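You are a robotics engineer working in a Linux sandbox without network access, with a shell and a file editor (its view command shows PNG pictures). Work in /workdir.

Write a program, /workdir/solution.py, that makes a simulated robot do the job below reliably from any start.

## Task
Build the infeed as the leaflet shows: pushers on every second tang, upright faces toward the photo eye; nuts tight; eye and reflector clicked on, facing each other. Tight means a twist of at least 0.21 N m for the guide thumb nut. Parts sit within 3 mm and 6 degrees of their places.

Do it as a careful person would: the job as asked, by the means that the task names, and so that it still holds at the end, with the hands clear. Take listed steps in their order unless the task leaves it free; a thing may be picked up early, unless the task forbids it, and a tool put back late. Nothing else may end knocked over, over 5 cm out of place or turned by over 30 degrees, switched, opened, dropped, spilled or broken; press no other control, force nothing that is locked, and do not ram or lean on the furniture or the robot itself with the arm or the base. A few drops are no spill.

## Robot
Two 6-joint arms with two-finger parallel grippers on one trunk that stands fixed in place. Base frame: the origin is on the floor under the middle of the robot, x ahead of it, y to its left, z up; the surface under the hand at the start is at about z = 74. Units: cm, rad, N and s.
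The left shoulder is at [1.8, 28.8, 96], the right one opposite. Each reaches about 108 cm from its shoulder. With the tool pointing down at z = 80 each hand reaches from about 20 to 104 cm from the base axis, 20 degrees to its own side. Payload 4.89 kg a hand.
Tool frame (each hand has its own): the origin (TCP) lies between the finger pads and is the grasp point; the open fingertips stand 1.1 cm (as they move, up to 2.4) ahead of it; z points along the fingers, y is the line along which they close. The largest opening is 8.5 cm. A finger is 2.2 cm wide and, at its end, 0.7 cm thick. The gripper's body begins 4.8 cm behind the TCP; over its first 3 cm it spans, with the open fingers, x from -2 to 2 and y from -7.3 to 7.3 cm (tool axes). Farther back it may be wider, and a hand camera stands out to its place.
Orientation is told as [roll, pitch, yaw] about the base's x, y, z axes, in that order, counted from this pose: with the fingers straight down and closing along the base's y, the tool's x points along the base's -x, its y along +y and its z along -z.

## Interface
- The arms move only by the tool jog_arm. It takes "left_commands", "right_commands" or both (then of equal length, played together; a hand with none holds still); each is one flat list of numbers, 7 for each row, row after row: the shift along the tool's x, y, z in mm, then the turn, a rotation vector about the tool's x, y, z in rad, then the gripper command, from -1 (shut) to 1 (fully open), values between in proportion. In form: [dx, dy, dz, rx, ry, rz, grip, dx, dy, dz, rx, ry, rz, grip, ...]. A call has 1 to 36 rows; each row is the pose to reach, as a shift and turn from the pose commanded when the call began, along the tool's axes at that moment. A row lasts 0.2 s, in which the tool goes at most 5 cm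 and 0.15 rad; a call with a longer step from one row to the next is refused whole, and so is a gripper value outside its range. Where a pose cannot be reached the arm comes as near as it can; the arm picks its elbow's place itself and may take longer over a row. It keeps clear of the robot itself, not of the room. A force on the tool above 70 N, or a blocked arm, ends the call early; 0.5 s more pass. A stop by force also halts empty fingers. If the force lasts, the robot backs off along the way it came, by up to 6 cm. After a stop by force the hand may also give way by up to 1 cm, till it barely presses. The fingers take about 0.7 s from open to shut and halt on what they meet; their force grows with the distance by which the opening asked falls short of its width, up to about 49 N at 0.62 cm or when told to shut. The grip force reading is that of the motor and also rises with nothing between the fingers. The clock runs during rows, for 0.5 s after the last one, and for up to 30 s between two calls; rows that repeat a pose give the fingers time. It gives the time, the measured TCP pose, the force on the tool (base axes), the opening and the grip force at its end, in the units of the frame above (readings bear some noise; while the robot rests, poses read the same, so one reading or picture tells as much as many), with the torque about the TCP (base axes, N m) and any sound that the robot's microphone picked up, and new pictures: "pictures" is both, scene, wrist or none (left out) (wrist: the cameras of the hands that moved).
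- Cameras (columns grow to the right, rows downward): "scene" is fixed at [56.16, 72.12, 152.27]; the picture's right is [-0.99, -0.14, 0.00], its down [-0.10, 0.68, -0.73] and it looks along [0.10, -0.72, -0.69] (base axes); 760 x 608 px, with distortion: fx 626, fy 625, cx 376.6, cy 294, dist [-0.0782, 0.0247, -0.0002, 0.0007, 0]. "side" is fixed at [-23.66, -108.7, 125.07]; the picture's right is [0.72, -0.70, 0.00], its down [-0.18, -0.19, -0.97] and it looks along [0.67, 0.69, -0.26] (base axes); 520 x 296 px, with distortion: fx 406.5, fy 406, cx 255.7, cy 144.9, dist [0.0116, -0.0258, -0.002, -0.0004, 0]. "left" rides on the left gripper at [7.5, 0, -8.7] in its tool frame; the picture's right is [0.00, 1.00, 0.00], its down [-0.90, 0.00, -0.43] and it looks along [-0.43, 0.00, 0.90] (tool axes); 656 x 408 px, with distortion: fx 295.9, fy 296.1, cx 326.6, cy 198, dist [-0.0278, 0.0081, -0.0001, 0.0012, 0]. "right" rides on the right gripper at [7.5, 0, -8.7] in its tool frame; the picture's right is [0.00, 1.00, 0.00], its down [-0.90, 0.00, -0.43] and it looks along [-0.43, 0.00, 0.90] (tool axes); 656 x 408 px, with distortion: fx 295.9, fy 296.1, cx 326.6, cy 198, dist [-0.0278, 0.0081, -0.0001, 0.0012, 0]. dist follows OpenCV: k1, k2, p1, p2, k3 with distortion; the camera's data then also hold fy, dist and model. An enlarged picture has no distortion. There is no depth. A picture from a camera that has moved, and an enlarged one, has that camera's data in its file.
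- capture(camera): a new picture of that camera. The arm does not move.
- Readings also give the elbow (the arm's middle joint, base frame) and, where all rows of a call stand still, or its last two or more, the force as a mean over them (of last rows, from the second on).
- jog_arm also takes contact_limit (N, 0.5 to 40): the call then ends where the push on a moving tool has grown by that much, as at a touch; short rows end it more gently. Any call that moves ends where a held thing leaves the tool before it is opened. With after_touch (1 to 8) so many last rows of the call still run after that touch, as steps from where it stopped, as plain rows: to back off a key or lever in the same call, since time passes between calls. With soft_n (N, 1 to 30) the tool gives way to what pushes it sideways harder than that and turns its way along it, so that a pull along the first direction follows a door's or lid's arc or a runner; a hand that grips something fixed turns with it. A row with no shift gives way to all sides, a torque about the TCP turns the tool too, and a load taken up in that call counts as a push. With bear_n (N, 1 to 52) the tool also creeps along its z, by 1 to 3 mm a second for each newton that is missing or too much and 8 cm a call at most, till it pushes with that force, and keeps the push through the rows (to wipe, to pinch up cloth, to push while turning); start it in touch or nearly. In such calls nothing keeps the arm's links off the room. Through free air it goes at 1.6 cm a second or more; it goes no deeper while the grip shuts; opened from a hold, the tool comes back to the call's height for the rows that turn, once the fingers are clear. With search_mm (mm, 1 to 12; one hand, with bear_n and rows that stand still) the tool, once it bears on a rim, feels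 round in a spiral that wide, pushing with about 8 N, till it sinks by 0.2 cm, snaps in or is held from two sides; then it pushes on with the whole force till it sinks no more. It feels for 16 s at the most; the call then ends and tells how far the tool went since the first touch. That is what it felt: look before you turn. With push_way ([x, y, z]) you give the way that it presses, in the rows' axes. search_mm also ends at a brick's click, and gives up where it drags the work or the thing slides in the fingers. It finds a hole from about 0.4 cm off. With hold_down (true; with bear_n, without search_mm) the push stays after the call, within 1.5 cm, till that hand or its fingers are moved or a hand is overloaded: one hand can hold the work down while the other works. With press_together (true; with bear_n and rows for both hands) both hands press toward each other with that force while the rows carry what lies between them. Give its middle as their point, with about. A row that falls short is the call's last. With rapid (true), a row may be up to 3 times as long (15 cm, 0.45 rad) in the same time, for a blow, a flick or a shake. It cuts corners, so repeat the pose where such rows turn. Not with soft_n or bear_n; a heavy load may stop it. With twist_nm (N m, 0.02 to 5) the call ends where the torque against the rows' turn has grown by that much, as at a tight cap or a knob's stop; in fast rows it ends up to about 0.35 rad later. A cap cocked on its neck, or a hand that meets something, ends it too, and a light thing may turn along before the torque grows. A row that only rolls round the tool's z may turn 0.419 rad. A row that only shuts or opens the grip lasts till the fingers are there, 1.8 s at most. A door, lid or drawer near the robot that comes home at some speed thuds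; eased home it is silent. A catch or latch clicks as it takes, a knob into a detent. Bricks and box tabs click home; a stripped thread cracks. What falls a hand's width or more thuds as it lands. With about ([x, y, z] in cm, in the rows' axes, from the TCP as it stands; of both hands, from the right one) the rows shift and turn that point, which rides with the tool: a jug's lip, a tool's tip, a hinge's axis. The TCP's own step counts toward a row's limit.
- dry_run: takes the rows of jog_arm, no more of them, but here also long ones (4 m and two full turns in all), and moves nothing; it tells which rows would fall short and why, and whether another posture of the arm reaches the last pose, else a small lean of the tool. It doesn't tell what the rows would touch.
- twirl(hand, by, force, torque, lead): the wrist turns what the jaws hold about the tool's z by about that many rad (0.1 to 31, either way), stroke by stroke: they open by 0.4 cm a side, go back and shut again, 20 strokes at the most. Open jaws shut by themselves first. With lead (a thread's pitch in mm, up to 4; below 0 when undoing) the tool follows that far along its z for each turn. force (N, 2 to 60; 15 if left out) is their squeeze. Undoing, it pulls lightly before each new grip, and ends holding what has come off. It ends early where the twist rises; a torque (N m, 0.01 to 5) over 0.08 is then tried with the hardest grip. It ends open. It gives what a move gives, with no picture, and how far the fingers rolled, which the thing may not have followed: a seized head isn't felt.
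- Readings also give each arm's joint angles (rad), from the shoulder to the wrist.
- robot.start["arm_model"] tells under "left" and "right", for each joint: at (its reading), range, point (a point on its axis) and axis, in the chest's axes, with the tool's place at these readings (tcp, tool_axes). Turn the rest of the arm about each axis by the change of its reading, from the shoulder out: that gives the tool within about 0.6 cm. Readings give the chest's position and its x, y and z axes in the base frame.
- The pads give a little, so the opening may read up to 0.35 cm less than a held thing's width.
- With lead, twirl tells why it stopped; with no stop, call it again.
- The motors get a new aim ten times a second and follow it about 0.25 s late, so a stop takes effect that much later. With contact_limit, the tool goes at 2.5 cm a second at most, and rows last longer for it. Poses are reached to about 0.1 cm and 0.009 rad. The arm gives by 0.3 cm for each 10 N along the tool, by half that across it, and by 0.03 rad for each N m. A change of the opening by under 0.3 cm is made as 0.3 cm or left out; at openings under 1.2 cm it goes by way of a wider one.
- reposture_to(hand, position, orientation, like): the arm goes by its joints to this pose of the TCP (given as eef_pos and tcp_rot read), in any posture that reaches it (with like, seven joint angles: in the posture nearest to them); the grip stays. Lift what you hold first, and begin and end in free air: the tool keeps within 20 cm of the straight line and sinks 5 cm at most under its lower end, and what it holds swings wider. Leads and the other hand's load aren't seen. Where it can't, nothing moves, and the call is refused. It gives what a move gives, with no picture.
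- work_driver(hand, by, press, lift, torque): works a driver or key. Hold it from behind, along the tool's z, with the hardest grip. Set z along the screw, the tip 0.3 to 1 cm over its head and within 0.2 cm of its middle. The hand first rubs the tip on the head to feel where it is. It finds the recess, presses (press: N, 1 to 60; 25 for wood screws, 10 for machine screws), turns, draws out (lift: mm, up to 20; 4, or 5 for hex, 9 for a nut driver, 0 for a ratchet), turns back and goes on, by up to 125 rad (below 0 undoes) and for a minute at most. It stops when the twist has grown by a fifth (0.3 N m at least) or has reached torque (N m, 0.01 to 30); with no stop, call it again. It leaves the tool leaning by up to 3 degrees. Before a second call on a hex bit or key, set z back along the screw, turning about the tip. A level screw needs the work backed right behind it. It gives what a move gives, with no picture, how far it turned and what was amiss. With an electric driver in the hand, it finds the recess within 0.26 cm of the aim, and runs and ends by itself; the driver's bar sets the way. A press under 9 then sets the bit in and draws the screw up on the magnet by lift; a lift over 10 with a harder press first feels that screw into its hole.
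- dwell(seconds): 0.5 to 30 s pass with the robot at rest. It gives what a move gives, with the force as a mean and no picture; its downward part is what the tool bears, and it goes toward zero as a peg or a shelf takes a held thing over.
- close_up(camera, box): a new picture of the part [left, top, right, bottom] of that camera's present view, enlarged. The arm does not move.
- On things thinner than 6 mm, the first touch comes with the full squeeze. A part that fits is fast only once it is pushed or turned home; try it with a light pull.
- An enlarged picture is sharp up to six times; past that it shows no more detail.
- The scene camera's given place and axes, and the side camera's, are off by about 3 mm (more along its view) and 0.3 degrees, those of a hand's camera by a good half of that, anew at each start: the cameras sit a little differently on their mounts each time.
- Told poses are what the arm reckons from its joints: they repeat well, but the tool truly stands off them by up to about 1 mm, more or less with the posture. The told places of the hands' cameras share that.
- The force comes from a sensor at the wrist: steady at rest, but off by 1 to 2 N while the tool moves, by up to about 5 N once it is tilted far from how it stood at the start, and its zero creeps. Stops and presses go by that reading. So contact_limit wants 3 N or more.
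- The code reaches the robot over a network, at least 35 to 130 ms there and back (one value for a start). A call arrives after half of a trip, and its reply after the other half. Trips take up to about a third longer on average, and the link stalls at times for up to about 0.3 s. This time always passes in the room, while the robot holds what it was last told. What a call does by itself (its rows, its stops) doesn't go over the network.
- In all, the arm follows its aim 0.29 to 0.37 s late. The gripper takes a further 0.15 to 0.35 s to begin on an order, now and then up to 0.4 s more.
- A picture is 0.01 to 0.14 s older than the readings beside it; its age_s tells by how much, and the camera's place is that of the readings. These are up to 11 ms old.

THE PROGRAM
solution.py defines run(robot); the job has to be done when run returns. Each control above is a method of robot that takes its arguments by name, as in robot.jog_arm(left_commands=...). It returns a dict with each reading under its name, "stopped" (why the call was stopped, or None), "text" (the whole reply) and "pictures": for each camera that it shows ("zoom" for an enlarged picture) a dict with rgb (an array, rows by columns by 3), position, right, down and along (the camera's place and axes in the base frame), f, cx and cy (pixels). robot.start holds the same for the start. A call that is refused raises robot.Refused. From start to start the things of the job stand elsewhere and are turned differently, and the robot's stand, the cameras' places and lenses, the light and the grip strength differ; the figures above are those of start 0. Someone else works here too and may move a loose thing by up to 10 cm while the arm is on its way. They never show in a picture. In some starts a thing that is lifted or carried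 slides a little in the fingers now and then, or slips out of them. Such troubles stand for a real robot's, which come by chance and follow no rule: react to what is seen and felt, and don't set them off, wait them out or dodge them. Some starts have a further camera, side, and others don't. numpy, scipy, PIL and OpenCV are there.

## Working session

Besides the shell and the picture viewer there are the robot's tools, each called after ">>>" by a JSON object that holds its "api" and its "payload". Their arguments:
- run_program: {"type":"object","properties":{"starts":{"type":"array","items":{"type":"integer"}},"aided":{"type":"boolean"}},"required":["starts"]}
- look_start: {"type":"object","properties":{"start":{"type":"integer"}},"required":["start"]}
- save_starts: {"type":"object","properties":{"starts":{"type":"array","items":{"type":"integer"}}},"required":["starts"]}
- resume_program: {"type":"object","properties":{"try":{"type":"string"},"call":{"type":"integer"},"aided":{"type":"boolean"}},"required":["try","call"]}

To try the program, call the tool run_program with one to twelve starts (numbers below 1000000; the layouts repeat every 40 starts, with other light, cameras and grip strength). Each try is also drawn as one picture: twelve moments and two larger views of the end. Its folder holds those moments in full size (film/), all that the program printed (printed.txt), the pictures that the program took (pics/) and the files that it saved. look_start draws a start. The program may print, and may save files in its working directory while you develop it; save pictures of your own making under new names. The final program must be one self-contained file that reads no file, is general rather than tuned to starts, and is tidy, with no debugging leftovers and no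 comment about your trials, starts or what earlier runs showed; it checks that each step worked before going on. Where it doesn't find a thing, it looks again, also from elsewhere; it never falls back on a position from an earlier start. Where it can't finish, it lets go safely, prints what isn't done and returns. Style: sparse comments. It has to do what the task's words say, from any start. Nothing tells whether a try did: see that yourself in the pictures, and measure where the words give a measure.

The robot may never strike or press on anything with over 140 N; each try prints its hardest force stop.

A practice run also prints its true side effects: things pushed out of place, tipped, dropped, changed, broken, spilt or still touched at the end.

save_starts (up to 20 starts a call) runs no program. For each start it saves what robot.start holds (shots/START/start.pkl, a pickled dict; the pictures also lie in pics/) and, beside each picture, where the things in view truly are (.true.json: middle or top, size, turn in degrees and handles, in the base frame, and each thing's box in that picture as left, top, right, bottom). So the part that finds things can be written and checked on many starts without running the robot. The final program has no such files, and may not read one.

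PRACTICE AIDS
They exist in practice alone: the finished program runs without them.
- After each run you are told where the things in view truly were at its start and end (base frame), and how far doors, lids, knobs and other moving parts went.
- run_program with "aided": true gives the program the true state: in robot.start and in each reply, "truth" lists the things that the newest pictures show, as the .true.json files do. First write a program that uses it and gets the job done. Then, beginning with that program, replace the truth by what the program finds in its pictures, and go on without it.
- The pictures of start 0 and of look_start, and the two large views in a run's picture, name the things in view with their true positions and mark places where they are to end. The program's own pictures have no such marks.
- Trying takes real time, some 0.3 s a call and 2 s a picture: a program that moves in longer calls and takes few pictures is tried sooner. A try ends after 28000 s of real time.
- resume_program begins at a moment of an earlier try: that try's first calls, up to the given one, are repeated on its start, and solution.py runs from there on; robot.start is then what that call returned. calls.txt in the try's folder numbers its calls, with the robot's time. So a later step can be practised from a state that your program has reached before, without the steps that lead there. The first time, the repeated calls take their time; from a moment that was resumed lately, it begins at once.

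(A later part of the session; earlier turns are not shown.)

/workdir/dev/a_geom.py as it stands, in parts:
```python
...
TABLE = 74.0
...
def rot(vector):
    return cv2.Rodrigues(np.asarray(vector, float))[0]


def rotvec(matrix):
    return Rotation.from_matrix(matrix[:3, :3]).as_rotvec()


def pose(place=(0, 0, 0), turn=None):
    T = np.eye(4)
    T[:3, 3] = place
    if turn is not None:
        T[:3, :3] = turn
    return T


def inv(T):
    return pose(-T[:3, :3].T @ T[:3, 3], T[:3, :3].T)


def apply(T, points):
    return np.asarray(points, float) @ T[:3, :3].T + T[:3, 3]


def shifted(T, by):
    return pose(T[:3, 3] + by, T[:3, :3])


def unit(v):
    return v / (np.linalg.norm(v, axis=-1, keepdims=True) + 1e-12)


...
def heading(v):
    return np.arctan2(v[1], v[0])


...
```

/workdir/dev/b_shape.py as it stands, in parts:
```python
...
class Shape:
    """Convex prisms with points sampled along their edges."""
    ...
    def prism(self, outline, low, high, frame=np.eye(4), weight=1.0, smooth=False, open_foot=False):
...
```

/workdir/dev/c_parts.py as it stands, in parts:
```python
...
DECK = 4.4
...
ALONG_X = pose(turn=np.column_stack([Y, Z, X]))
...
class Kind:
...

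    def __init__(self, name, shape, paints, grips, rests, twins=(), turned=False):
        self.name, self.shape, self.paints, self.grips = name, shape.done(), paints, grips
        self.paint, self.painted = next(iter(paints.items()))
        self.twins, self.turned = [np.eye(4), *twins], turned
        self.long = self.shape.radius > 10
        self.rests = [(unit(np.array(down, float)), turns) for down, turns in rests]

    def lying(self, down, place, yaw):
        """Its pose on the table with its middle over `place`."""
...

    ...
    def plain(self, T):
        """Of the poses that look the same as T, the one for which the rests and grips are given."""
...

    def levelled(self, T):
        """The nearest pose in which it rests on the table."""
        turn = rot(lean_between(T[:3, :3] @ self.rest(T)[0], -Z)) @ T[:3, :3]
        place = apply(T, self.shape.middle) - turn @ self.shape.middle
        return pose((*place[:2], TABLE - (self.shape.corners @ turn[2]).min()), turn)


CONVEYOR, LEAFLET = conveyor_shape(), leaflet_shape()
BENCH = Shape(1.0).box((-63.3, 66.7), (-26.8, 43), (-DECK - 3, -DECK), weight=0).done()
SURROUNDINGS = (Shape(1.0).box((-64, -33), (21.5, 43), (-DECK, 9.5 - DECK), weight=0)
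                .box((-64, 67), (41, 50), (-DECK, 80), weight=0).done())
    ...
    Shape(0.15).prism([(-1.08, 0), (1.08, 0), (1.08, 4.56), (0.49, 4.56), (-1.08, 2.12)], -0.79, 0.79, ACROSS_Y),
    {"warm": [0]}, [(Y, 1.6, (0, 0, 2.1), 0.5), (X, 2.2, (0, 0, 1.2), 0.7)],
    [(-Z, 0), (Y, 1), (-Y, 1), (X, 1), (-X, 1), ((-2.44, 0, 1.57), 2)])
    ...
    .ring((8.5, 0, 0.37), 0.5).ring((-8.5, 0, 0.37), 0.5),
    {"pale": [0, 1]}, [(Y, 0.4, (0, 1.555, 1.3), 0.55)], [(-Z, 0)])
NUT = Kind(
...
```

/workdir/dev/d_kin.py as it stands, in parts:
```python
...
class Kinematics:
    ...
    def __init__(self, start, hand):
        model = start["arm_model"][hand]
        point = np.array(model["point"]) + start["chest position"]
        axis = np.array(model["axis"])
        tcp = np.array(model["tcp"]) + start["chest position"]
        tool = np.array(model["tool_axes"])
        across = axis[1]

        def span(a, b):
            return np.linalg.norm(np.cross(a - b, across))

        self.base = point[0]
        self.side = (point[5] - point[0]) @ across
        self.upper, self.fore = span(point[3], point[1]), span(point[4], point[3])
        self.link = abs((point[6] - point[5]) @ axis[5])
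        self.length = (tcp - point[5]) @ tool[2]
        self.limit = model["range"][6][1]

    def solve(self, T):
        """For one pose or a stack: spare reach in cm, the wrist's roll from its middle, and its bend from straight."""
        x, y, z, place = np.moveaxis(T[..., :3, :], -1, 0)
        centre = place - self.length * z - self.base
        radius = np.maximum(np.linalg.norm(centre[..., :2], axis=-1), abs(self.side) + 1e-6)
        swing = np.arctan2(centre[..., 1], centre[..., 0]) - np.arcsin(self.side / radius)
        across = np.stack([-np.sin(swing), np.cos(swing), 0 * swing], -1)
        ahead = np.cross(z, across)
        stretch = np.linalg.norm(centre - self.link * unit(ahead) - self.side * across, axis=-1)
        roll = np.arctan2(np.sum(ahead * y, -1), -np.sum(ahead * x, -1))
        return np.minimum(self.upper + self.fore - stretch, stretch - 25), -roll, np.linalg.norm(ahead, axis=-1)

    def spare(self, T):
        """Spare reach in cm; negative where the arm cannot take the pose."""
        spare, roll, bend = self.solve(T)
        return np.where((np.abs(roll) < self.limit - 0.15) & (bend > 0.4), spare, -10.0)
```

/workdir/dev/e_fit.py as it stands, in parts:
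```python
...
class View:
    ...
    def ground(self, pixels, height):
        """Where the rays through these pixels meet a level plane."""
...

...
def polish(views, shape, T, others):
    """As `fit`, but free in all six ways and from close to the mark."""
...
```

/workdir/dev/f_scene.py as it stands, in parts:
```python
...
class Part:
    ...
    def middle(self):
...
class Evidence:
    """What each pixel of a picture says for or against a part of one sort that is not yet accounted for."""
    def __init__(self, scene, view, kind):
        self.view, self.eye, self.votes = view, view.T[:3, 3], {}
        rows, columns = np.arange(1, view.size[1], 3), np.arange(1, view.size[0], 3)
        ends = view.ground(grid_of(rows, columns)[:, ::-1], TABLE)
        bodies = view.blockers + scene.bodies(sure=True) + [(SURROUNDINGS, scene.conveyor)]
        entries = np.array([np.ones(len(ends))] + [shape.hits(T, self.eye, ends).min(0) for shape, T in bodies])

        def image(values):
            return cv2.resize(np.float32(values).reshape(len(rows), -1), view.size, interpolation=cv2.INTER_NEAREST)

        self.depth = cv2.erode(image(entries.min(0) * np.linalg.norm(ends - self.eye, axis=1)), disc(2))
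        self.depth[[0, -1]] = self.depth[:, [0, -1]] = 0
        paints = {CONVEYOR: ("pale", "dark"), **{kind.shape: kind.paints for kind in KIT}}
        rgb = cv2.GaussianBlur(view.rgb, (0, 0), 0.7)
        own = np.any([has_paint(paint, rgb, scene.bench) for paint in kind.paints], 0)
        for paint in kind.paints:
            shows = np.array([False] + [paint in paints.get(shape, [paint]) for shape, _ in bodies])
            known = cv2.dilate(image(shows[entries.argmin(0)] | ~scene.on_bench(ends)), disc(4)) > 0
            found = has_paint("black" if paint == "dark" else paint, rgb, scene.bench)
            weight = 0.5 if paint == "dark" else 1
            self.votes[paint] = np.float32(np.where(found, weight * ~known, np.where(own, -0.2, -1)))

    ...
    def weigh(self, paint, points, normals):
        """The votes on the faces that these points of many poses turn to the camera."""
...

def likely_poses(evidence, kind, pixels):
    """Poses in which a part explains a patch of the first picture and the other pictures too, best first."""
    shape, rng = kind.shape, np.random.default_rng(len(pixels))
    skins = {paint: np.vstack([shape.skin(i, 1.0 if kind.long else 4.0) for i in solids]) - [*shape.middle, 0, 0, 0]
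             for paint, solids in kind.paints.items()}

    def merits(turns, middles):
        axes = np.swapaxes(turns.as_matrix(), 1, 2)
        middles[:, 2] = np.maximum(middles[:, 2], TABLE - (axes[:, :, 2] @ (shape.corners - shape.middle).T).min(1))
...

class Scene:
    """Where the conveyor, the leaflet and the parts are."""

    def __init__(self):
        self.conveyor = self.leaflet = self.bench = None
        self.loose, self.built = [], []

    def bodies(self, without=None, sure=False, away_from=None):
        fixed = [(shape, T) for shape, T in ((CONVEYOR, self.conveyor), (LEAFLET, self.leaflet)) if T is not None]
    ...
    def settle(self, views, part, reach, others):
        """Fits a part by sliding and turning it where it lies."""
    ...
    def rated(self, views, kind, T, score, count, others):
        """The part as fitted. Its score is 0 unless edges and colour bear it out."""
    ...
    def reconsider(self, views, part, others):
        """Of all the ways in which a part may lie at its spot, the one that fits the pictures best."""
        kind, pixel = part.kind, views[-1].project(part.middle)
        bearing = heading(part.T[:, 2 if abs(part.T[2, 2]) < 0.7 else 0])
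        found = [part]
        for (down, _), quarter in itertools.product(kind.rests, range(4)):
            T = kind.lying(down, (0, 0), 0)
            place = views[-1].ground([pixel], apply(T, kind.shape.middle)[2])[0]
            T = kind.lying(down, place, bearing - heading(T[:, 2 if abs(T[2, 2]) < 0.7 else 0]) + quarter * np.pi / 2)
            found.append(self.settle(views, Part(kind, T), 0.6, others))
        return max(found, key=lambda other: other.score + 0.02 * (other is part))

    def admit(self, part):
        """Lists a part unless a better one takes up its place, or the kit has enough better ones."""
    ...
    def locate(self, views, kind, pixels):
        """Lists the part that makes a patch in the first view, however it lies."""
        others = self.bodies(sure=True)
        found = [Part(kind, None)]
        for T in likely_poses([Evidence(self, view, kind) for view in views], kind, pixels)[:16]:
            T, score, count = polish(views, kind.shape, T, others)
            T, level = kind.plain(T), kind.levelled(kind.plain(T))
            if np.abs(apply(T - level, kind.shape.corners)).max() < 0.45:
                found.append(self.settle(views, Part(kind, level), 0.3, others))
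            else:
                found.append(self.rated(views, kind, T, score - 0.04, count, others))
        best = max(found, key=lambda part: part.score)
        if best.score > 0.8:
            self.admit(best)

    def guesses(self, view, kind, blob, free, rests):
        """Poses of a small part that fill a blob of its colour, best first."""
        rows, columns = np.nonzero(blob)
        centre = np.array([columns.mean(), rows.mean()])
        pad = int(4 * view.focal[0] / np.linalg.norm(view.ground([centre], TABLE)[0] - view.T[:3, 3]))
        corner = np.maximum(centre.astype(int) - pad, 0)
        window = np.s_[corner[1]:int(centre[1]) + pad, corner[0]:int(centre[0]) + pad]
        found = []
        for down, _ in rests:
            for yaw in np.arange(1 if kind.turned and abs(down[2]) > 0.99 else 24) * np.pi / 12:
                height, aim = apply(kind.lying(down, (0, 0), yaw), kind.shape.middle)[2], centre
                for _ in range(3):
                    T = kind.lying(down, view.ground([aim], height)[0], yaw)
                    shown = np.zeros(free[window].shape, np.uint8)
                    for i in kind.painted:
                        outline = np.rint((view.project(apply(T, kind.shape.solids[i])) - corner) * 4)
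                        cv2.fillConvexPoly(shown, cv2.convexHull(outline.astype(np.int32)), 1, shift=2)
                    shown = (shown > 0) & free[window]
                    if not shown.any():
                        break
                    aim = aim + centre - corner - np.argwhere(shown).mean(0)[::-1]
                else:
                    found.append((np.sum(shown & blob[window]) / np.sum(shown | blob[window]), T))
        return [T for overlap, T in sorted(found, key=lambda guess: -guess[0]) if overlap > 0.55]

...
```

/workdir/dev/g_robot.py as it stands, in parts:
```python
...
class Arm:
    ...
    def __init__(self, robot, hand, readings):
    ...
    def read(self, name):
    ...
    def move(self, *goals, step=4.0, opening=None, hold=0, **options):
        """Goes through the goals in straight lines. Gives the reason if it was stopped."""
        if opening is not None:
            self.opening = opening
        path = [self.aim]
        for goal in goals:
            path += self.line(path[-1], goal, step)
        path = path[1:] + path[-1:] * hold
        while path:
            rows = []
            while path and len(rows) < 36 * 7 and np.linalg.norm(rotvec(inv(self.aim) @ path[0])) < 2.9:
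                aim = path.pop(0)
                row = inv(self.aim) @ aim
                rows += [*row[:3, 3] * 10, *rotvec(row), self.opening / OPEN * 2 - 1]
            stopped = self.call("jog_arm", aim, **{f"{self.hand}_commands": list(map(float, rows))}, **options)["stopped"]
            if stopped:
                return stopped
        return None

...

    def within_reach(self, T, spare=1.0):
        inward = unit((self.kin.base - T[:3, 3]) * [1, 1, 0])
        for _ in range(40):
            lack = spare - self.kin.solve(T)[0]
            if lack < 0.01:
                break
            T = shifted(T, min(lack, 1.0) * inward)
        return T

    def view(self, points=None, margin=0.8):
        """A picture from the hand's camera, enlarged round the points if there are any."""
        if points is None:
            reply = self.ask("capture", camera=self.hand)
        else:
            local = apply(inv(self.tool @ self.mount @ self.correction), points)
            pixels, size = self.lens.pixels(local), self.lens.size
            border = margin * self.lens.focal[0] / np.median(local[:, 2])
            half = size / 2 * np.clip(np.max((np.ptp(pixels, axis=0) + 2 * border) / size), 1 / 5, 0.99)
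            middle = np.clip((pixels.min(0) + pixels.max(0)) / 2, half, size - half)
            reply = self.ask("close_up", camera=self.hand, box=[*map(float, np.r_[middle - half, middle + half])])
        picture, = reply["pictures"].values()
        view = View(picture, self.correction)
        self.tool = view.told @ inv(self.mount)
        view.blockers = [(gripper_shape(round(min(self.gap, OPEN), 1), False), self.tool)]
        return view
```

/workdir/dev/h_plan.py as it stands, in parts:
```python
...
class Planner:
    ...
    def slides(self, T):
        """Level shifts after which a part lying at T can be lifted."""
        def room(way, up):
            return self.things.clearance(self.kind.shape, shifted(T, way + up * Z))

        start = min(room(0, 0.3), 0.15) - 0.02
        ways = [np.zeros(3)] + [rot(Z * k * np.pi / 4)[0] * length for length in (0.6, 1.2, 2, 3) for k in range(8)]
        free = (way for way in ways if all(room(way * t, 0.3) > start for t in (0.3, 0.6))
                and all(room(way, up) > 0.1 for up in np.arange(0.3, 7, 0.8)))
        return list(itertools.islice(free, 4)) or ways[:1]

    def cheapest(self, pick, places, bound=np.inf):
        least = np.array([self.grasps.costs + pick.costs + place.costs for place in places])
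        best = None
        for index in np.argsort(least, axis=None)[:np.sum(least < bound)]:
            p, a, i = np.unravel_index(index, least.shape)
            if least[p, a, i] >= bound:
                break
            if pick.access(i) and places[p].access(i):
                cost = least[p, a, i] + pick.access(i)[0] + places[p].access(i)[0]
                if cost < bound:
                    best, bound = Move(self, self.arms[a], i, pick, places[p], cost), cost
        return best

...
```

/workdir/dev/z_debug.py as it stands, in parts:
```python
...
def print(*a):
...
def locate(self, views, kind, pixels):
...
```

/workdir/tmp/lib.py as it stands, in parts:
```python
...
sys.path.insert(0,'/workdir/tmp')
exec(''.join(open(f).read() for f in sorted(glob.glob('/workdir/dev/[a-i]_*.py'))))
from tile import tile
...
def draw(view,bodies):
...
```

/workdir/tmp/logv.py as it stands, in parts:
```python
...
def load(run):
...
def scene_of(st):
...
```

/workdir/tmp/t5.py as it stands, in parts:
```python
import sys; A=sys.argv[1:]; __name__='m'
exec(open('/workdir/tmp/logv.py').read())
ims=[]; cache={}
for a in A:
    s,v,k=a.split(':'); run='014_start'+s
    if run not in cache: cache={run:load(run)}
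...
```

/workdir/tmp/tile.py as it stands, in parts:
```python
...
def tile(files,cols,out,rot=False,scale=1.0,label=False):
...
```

View /workdir/tmp/a.png

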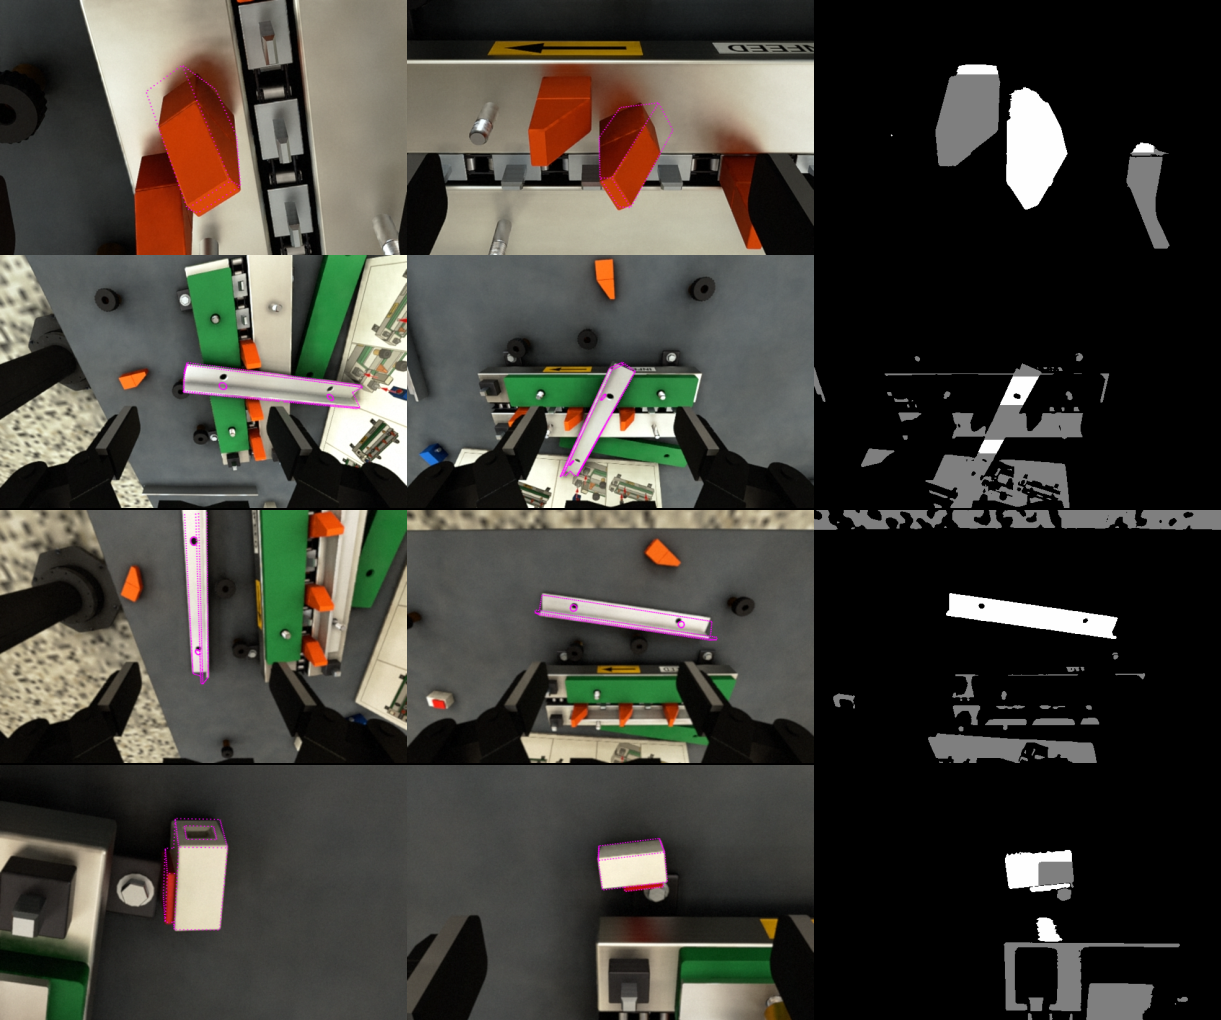

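```bash
cd /workdir && cat > tmp/ed.py <<'E'
def sub(f,a,b,n=1):
    f='/workdir/dev/'+f; s=open(f).read(); assert s.count(a)>=1,(f,a); open(f,'w').write(s.replace(a,b) if n==0 else s.replace(a,b,n))
def between(f,a,b,new):
    f='/workdir/dev/'+f; s=open(f).read(); i=s.index(a); j=s.index(b,i) if b else len(s); open(f,'w').write(s[:i]+new+s[j:])
A,B,C,D,E_,F,G,H,I,ZD='a_geom.py b_shape.py c_parts.py d_kin.py e_fit.py f_scene.py g_robot.py h_plan.py i_task.py z_debug.py'.split()
E
python - <<'E'
exec(open('/workdir/tmp/ed.py').read())
# kinematics: near and far limits
sub(D,"        self.link = abs","        self.shortest, self.longest = 27.0, self.upper + self.fore\n        self.link = abs")
sub(D,'"""For one pose or a stack: spare reach in cm, the wrist\'s roll from its middle, and its bend from straight."""','"""For one pose or a stack: the arm\'s stretch in cm, the wrist\'s roll from its middle, and its bend."""')
sub(D,"return np.minimum(self.upper + self.fore - stretch, stretch - 25), -roll,","return stretch, -roll,")
sub(D,'''        """Spare reach in cm; negative where the arm cannot take the pose."""
        spare, roll, bend = self.solve(T)
''','''        """Spare reach in cm; negative where the arm cannot take the pose or back away from it."""
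        stretch, roll, bend = self.solve(T)
        spare = np.minimum(self.longest - stretch, self.solve(T @ pose(-10 * Z))[0] - self.shortest)
''')
between(G,"    def within_reach","    def view",'''    def within_reach(self, T, spare):
        kin = self.kin
        inward = unit((kin.base - T[:3, 3]) * [1, 1, 0])
        for _ in range(40):
            stretch = kin.solve(T)[0]
            excess = stretch - np.clip(stretch, kin.shortest, kin.longest - spare)
            if abs(excess) < 0.01:
                break
            T = shifted(T, np.clip(excess, -1, 1) * inward)
        return T

''')
sub(G,'''            if stopped:
                return stopped
''','''            if not stopped and "bear_n" not in options:
                short = inv(self.aim) @ aim
                stopped = (np.linalg.norm(short[:3, 3]) > 0.9 or np.linalg.norm(rotvec(short)) > 0.05) and "it fell short"
            if stopped:
                return stopped
''')
# lifting straight up when that never makes the contact worse
between(H,"        start = min(room(0, 0.3)","    def cheapest",'''        ups, start = np.arange(0.3, 7, 0.8), min(room(0, 0.3), 0.15) - 0.02
        if start < -0.25 and all(room(0, up) > start - 0.3 for up in ups):
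            return [np.zeros(3)]
        ways = [np.zeros(3)] + [rot(Z * k * np.pi / 4)[0] * length for length in (0.6, 1.2, 2, 3) for k in range(8)]
        free = (way for way in ways if all(room(way * t, 0.3) > start for t in (0.3, 0.6))
                and all(room(way, up) > min(start, 0.1) for up in ups))
        return list(itertools.islice(free, 4)) or ways[:1]

''')
sub(H,'"""Level shifts after which a part lying at T can be lifted."""','"""Level shifts after which a part lying at T can be lifted; none if it sits on a tang, stud or peg."""')
sub(C,"(X, 2.2, (0, 0, 1.2), 0.7)","(X, 2.2, (0, 0, 1.5), 0.6)")
# silhouettes
sub(C,"def __init__(self, name, shape, paints, grips, rests, twins=(), turned=False):","def __init__(self, name, shape, paints, grips, rests, twins=(), turned=False, hull=None):")
sub(C,'''        self.rests = [''','''        density = 1.0 if self.long else 4.0
        self.skins = {paint: hull.skin(0, density) if hull else np.vstack([shape.skin(i, density) for i in solids])
                      for paint, solids in paints.items()}
        self.rests = [''')
sub(C,'''{"pale": [0, 1]}, [(Y, 0.4, (0, 1.555, 1.3), 0.55)], [(-Z, 0)])''','''{"pale": [0, 1]}, [(Y, 0.4, (0, 1.555, 1.3), 0.55)], [(-Z, 0), (Y, 1)],
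    hull=Shape(1.0).prism([(-1.25, 0), (1.74, 0), (1.74, 2.05), (1.37, 2.05), (-1.25, 0.37)], -13.5, 13.5, ALONG_X))''')
between(C,"    def levelled","\n\nCONVEYOR, LEAFLET","")
sub(F,'CONVEYOR: ("pale", "dark")','CONVEYOR: ("pale", "dark", "brass")')
between(F,"def likely_poses","class Scene:",'''def likely_poses(evidence, kind, pixels, level):
    """Poses in which a part explains a patch of the first picture and the other pictures too, best first.

    If `level`, only those in which it rests on the bench or on a flat top of the infeed.
    """
    shape, rng = kind.shape, np.random.default_rng(len(pixels))
    count, climbers, tries = 2000, 24 if level else 48, 20
    rests = Rotation.from_matrix([kind.lying(down, (0, 0), 0)[:3, :3] for down, _ in kind.rests])

    def heights(turns):
        return -(turns.as_matrix()[:, 2] @ (shape.corners - shape.middle).T).min(1)

    def merits(turns, middles):
        axes = np.swapaxes(turns.as_matrix(), 1, 2)
        middles[:, 2] = np.maximum(middles[:, 2], TABLE + heights(turns))
        return sum(e.weigh(paint, middles[:, None] + (skin[:, :3] - shape.middle) @ axes, skin[:, 3:] @ axes)
                   for paint, skin in kind.skins.items() for e in evidence)

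    def drawn(near):
        """Random poses on the rays through the patch, at heights near these."""
        z = rng.choice(near, count) + rng.normal(0, 0.4, count)
        a, b = (evidence[0].view.ground(rng.choice(pixels, count), z[:, None]) for _ in range(2))
        yaws = heading((a - b).T) if kind.long else rng.uniform(0, 2 * np.pi, count)
        turns = rests[rng.integers(len(rests), size=count)]
        if not level:
            pitches = rng.normal(0, 0.2, count) if kind.long else np.arcsin(rng.uniform(-1, 1, count))
            turns = Rotation.from_euler("xy", np.c_[rng.uniform(0, 2 * np.pi, count), pitches])
        turns = Rotation.from_rotvec(np.outer(yaws, Z)) * turns
        middles = evidence[0].view.ground([pixels.mean(0)] * count, z[:, None]) + rng.normal(0, 0.3, (count, 3))
        middles += turns.apply(X) * rng.normal(0, 4 * kind.long, (count, 1))
        if level:
            levels = heights(turns)[:, None] + TABLE + np.array([0, DECK, DECK + 1.19, DECK + 1.56])
            middles[:, 2] = levels[np.arange(count), np.abs(levels - z[:, None]).argmin(1)]
        best = np.argsort(-merits(turns, middles))[:climbers]
        return turns[best], middles[best]

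    turns, middles = drawn(drawn(TABLE + np.arange(0.5, 10, 0.5))[1][:, 2])
    parent = np.repeat(np.arange(climbers), tries)
    for spread in np.geomspace(1.2 if kind.long else 0.7, 0.06, 12 if level else 20):
        steps = spread * rng.normal(size=(len(parent), 6)) * (rng.random((len(parent), 6)) < 0.5)
        steps[::tries] = 0
        if level:
            middles = middles[parent] + steps[:, :3] * [1, 1, 0]
            turns = Rotation.from_rotvec(steps[:, 3:] * Z / shape.radius) * turns[parent]
        else:
            middles = middles[parent] + turns[parent].apply(steps[:, :3])
            turns = turns[parent] * Rotation.from_rotvec(steps[:, 3:] / shape.levers)
        merit = merits(turns, middles).reshape(climbers, tries)
        best = merit.argmax(1) + tries * np.arange(climbers)
        turns, middles = turns[best], middles[best]
    merit, poses = merit.max(1), []
    for i in np.argsort(-merit)[:np.sum(merit > max(0.6 * merit.max(), 3))]:
        T = kind.plain(pose(middles[i], turns[i].as_matrix()) @ pose(-shape.middle))
        if all(np.abs(apply(T - U, shape.corners)).max() > 0.6 for U in poses):
            poses.append(T)
    return poses


''')
between(F,"        others = self.bodies(sure=True)\n        found = [Part(kind, None)]","    def guesses",'''        others, evidence = self.bodies(sure=True), [Evidence(self, view, kind) for view in views]
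        found = [self.settle(views, Part(kind, T), 0.4, others) for T in likely_poses(evidence, kind, pixels, True)[:10]]
        if max([0] + [part.score for part in found]) < 1:
            for T in likely_poses(evidence, kind, pixels, False)[:20]:
                T, score, count = polish(views, kind.shape, T, others)
                found.append(self.rated(views, kind, kind.plain(T), score - 0.04, count, others))
        for part in found:
            if part.score > 0.78 and part.score == max(other.score for other in found):
                self.admit(part)

''')
sub(F,"for (down, _), quarter in itertools.product(kind.rests, range(4)):","for (down, _), quarter in itertools.product(kind.rests, range(4)):")
E
cat > tmp/t6.py <<'E'
# replays the logged locate calls that followed a drop
import sys; A=sys.argv[1:]; __name__='m'
exec(open('/workdir/tmp/logv.py').read()); cv2.setNumThreads(1)
ims=[]
for s in A[0].split(','):
    run='014_start'+s; vs,L=load(run); txt=open(f'/workdir/runs/{run}/log.txt').read()
    firsts=[(m[1],int(m[2])) for m in re.finditer(r'(?:INJECTED|held thing left)(?:.*\n)*?.*SEARCH (.*) from view (\d+)',txt)]
    for name,v in dict.fromkeys(firsts):
        ls=[l for l in L['locates'] if l[0][0]==v and l[1]==name]; line=f'{s}:{v} {name[-6:]}'
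        if len(A)>1 and f'{s}:{v}' not in A[1:]: continue
        for ids,_,pixels,st,new in ls:
            sc=scene_of(st); kind=KN[name]; views=[vs[i] for i in ids]; before=list(sc.loose); t=time.time()
            sc.locate(views,kind,pixels); got=[p for p in sc.loose if p not in before]
            line+=f" | {'had' if new else 'none'}->"+(f"{got[0].middle.round(1)} {(-got[0].T[2,:3]).round(1)+0} {got[0].score:.2f}" if got else 'none')
            if len(A)>1: ims+=[draw(views[i],[p.body for p in got]) for i in (1,2)]
            if got: break
        print(re.sub(' +',' ',line),flush=True)
if ims: tile(ims,4,'/workdir/tmp/a.png',scale=0.6)
E
(python tmp/t6.py 42,40 > tmp/o1 2>&1 & python tmp/t6.py 53,45 > tmp/o2 2>&1; wait); cat tmp/o1 tmp/o2 | cut -c1-110
```

```text
42:21 pusher | had->[79.6 1.8 80.8] [ 0. 0. -1.] 1.07
42:36 pusher | none->[81.3 4.6 80.8] [ 0. 0. -1.] 1.06
42:65 pusher | had->[66.2 7.3 74.8] [ 0. -1. 0.] 1.08
42:94 strip | had->[96.4 15.1 75.3] [ 0.1 0. -1. ] 0.94
42:108 strip | had->[96.3 11.4 74.6] [ 0. 0. -1.] 1.01
42:126 guide | none->none | none->[88.1 5.3 78.2] [-0.2 -1. 0. ] 0.80
42:230 guide | none->[69.3 3. 75. ] [ 0. 0. -1.] 0.96
42:267 mb nut
42:303 mb nut
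42:408 to eye | had->[ 67. -15.4 75.2] [ 0. -1. 0.] 0.96
42:424 to eye | had->[88.2 -9.6 81.6] [ 0. 0. -1.] 1.00
42:613 lector | had->[ 71. -20.3 75.8] [ 0. 0. -1.] 1.08
42:620 lector | none->[75. -9.3 75.3] [-0.1 1. 0. ] 0.92
40:21 pusher | had->[71. 2.2 80.9] [ 0. 0. -1.] 1.07
40:36 pusher | had->[ 76.6 -13.6 79.3] [0. 1. 0.] 1.09
40:51 pusher | had->[74. 0.5 80.5] [ 0. 0. -1.] 1.02
40:263 strip | had->[58.6 4.2 74.6] [ 0. 0. -1.] 1.03
40:283 strip | had->[88. 7.6 74.6] [ 0. 0. -1.] 1.00
40:376 guide | none->[71.3 -7.5 81.1] [0. 1. 0.] 0.90
40:576 mb nut
40:624 mb nut | none->[73.6 -3.9 80.7] [ 1. 0. -0.2] 0.86
40:752 to eye | had->[ 59.5 -20.8 75.2] [0. 1. 0.] 1.02
40:759 to eye | had->[ 63.1 -24.6 75.8] [0. 0. 1.] 1.00
53:21 pusher | had->[69.5 1.4 79.6] [1. 0. 0.] 0.99
53:36 pusher | had->[74.1 -9.5 78.9] [-0.8 0. 0.5] 1.02
53:54 pusher | had->[70.2 3.5 80.8] [ 0. 0. -1.] 1.02
53:75 pusher | had->[69.7 11.8 80.8] [ 0. 0. -1.] 1.04
53:89 strip | had->[85.2 10.1 75. ] [ 0. 0.2 -1. ] 1.02
53:113 guide | had->[62.8 9. 75.5] [0. 1. 0.] 0.94
53:223 mb nut | had->[ 70.4 -19.9 75.2] [ 1. 0. -0.3] 0.83
53:242 mb nut
53:276 mb nut | had->none
53:529 to eye | had->[ 53.3 -37.7 75.8] [ 0. 0. -1.] 0.92
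53:536 to eye | had->[ 72.9 -15.2 75.8] [ 0. 0. -1.] 1.00
53:551 lector | had->[ 60.5 -22.4 75.1] [-1. 0. 0.] 1.08
53:561 lector | had->[ 63.2 -19.1 75.1] [-1. 0. 0.] 0.98
45:21 pusher | had->[81.8 3.4 79.6] [1. 0. 0.] 1.03
45:36 pusher | had->[74. -3.1 80.8] [ 0. 0. -1.] 1.06
45:51 pusher | had->[ 81.2 -18.3 79.3] [0. 1. 0.] 1.06
45:83 strip | had->[64.6 -4.6 74.6] [ 0. 0. -1.] 1.03
45:89 strip | had->[64.8 -4.6 74.6] [ 0. 0. -1.] 1.09
45:265 guide | none->none
45:388 guide | none->[ 70.3 -38. 75. ] [ 0. 0. -1.] 1.07
45:431 guide | none->none
45:831 mb nut
45:903 mb nut | none->none | had->[ 59.1 -23.2 75.2] [ 1. 0. -0.3] 0.98
45:1211 to eye
45:1382 lector | had->[65.7 16.2 75.8] [ 0. 0. -1.] 1.08
45:1389 lector | had->[54.8 -5.2 75.2] [ 0. -1. 0.] 1.09
45:1399 lector | none->none
```

```bash
cd /workdir && cat tmp/mk.sh && tmp/mk.sh && wc -l dev/*.py solution.py && cat tmp/ed.py && nproc && free -g
```

```text
#!/bin/bash
cd /workdir; cat dev/[a-i]_*.py dev/z_debug.py $1 > solution.py; cd tmp; python -c "exec(open('../solution.py').read())"
    82 dev/a_geom.py
    95 dev/b_shape.py
    48 dev/base0.py
   150 dev/c_parts.py
    43 dev/d_kin.py
   211 dev/e_fit.py
   427 dev/f_scene.py
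   120 dev/g_robot.py
   242 dev/h_plan.py
   403 dev/i_task.py
    39 dev/x_explore.py
    20 dev/x_torque.py
    34 dev/y_inject.py
    85 dev/z_debug.py
  1858 solution.py
  3857 total
def sub(f,a,b,n=1):
    f='/workdir/dev/'+f; s=open(f).read(); assert s.count(a)>=1,(f,a); open(f,'w').write(s.replace(a,b) if n==0 else s.replace(a,b,n))
def between(f,a,b,new):
    f='/workdir/dev/'+f; s=open(f).read(); i=s.index(a); j=s.index(b,i) if b else len(s); open(f,'w').write(s[:i]+new+s[j:])
A,B,C,D,E_,F,G,H,I,ZD='a_geom.py b_shape.py c_parts.py d_kin.py e_fit.py f_scene.py g_robot.py h_plan.py i_task.py z_debug.py'.split()
2
               total        used        free      shared  buff/cache   available
Mem:               3           0           3           0           0           3
Swap:              0           0           0
```

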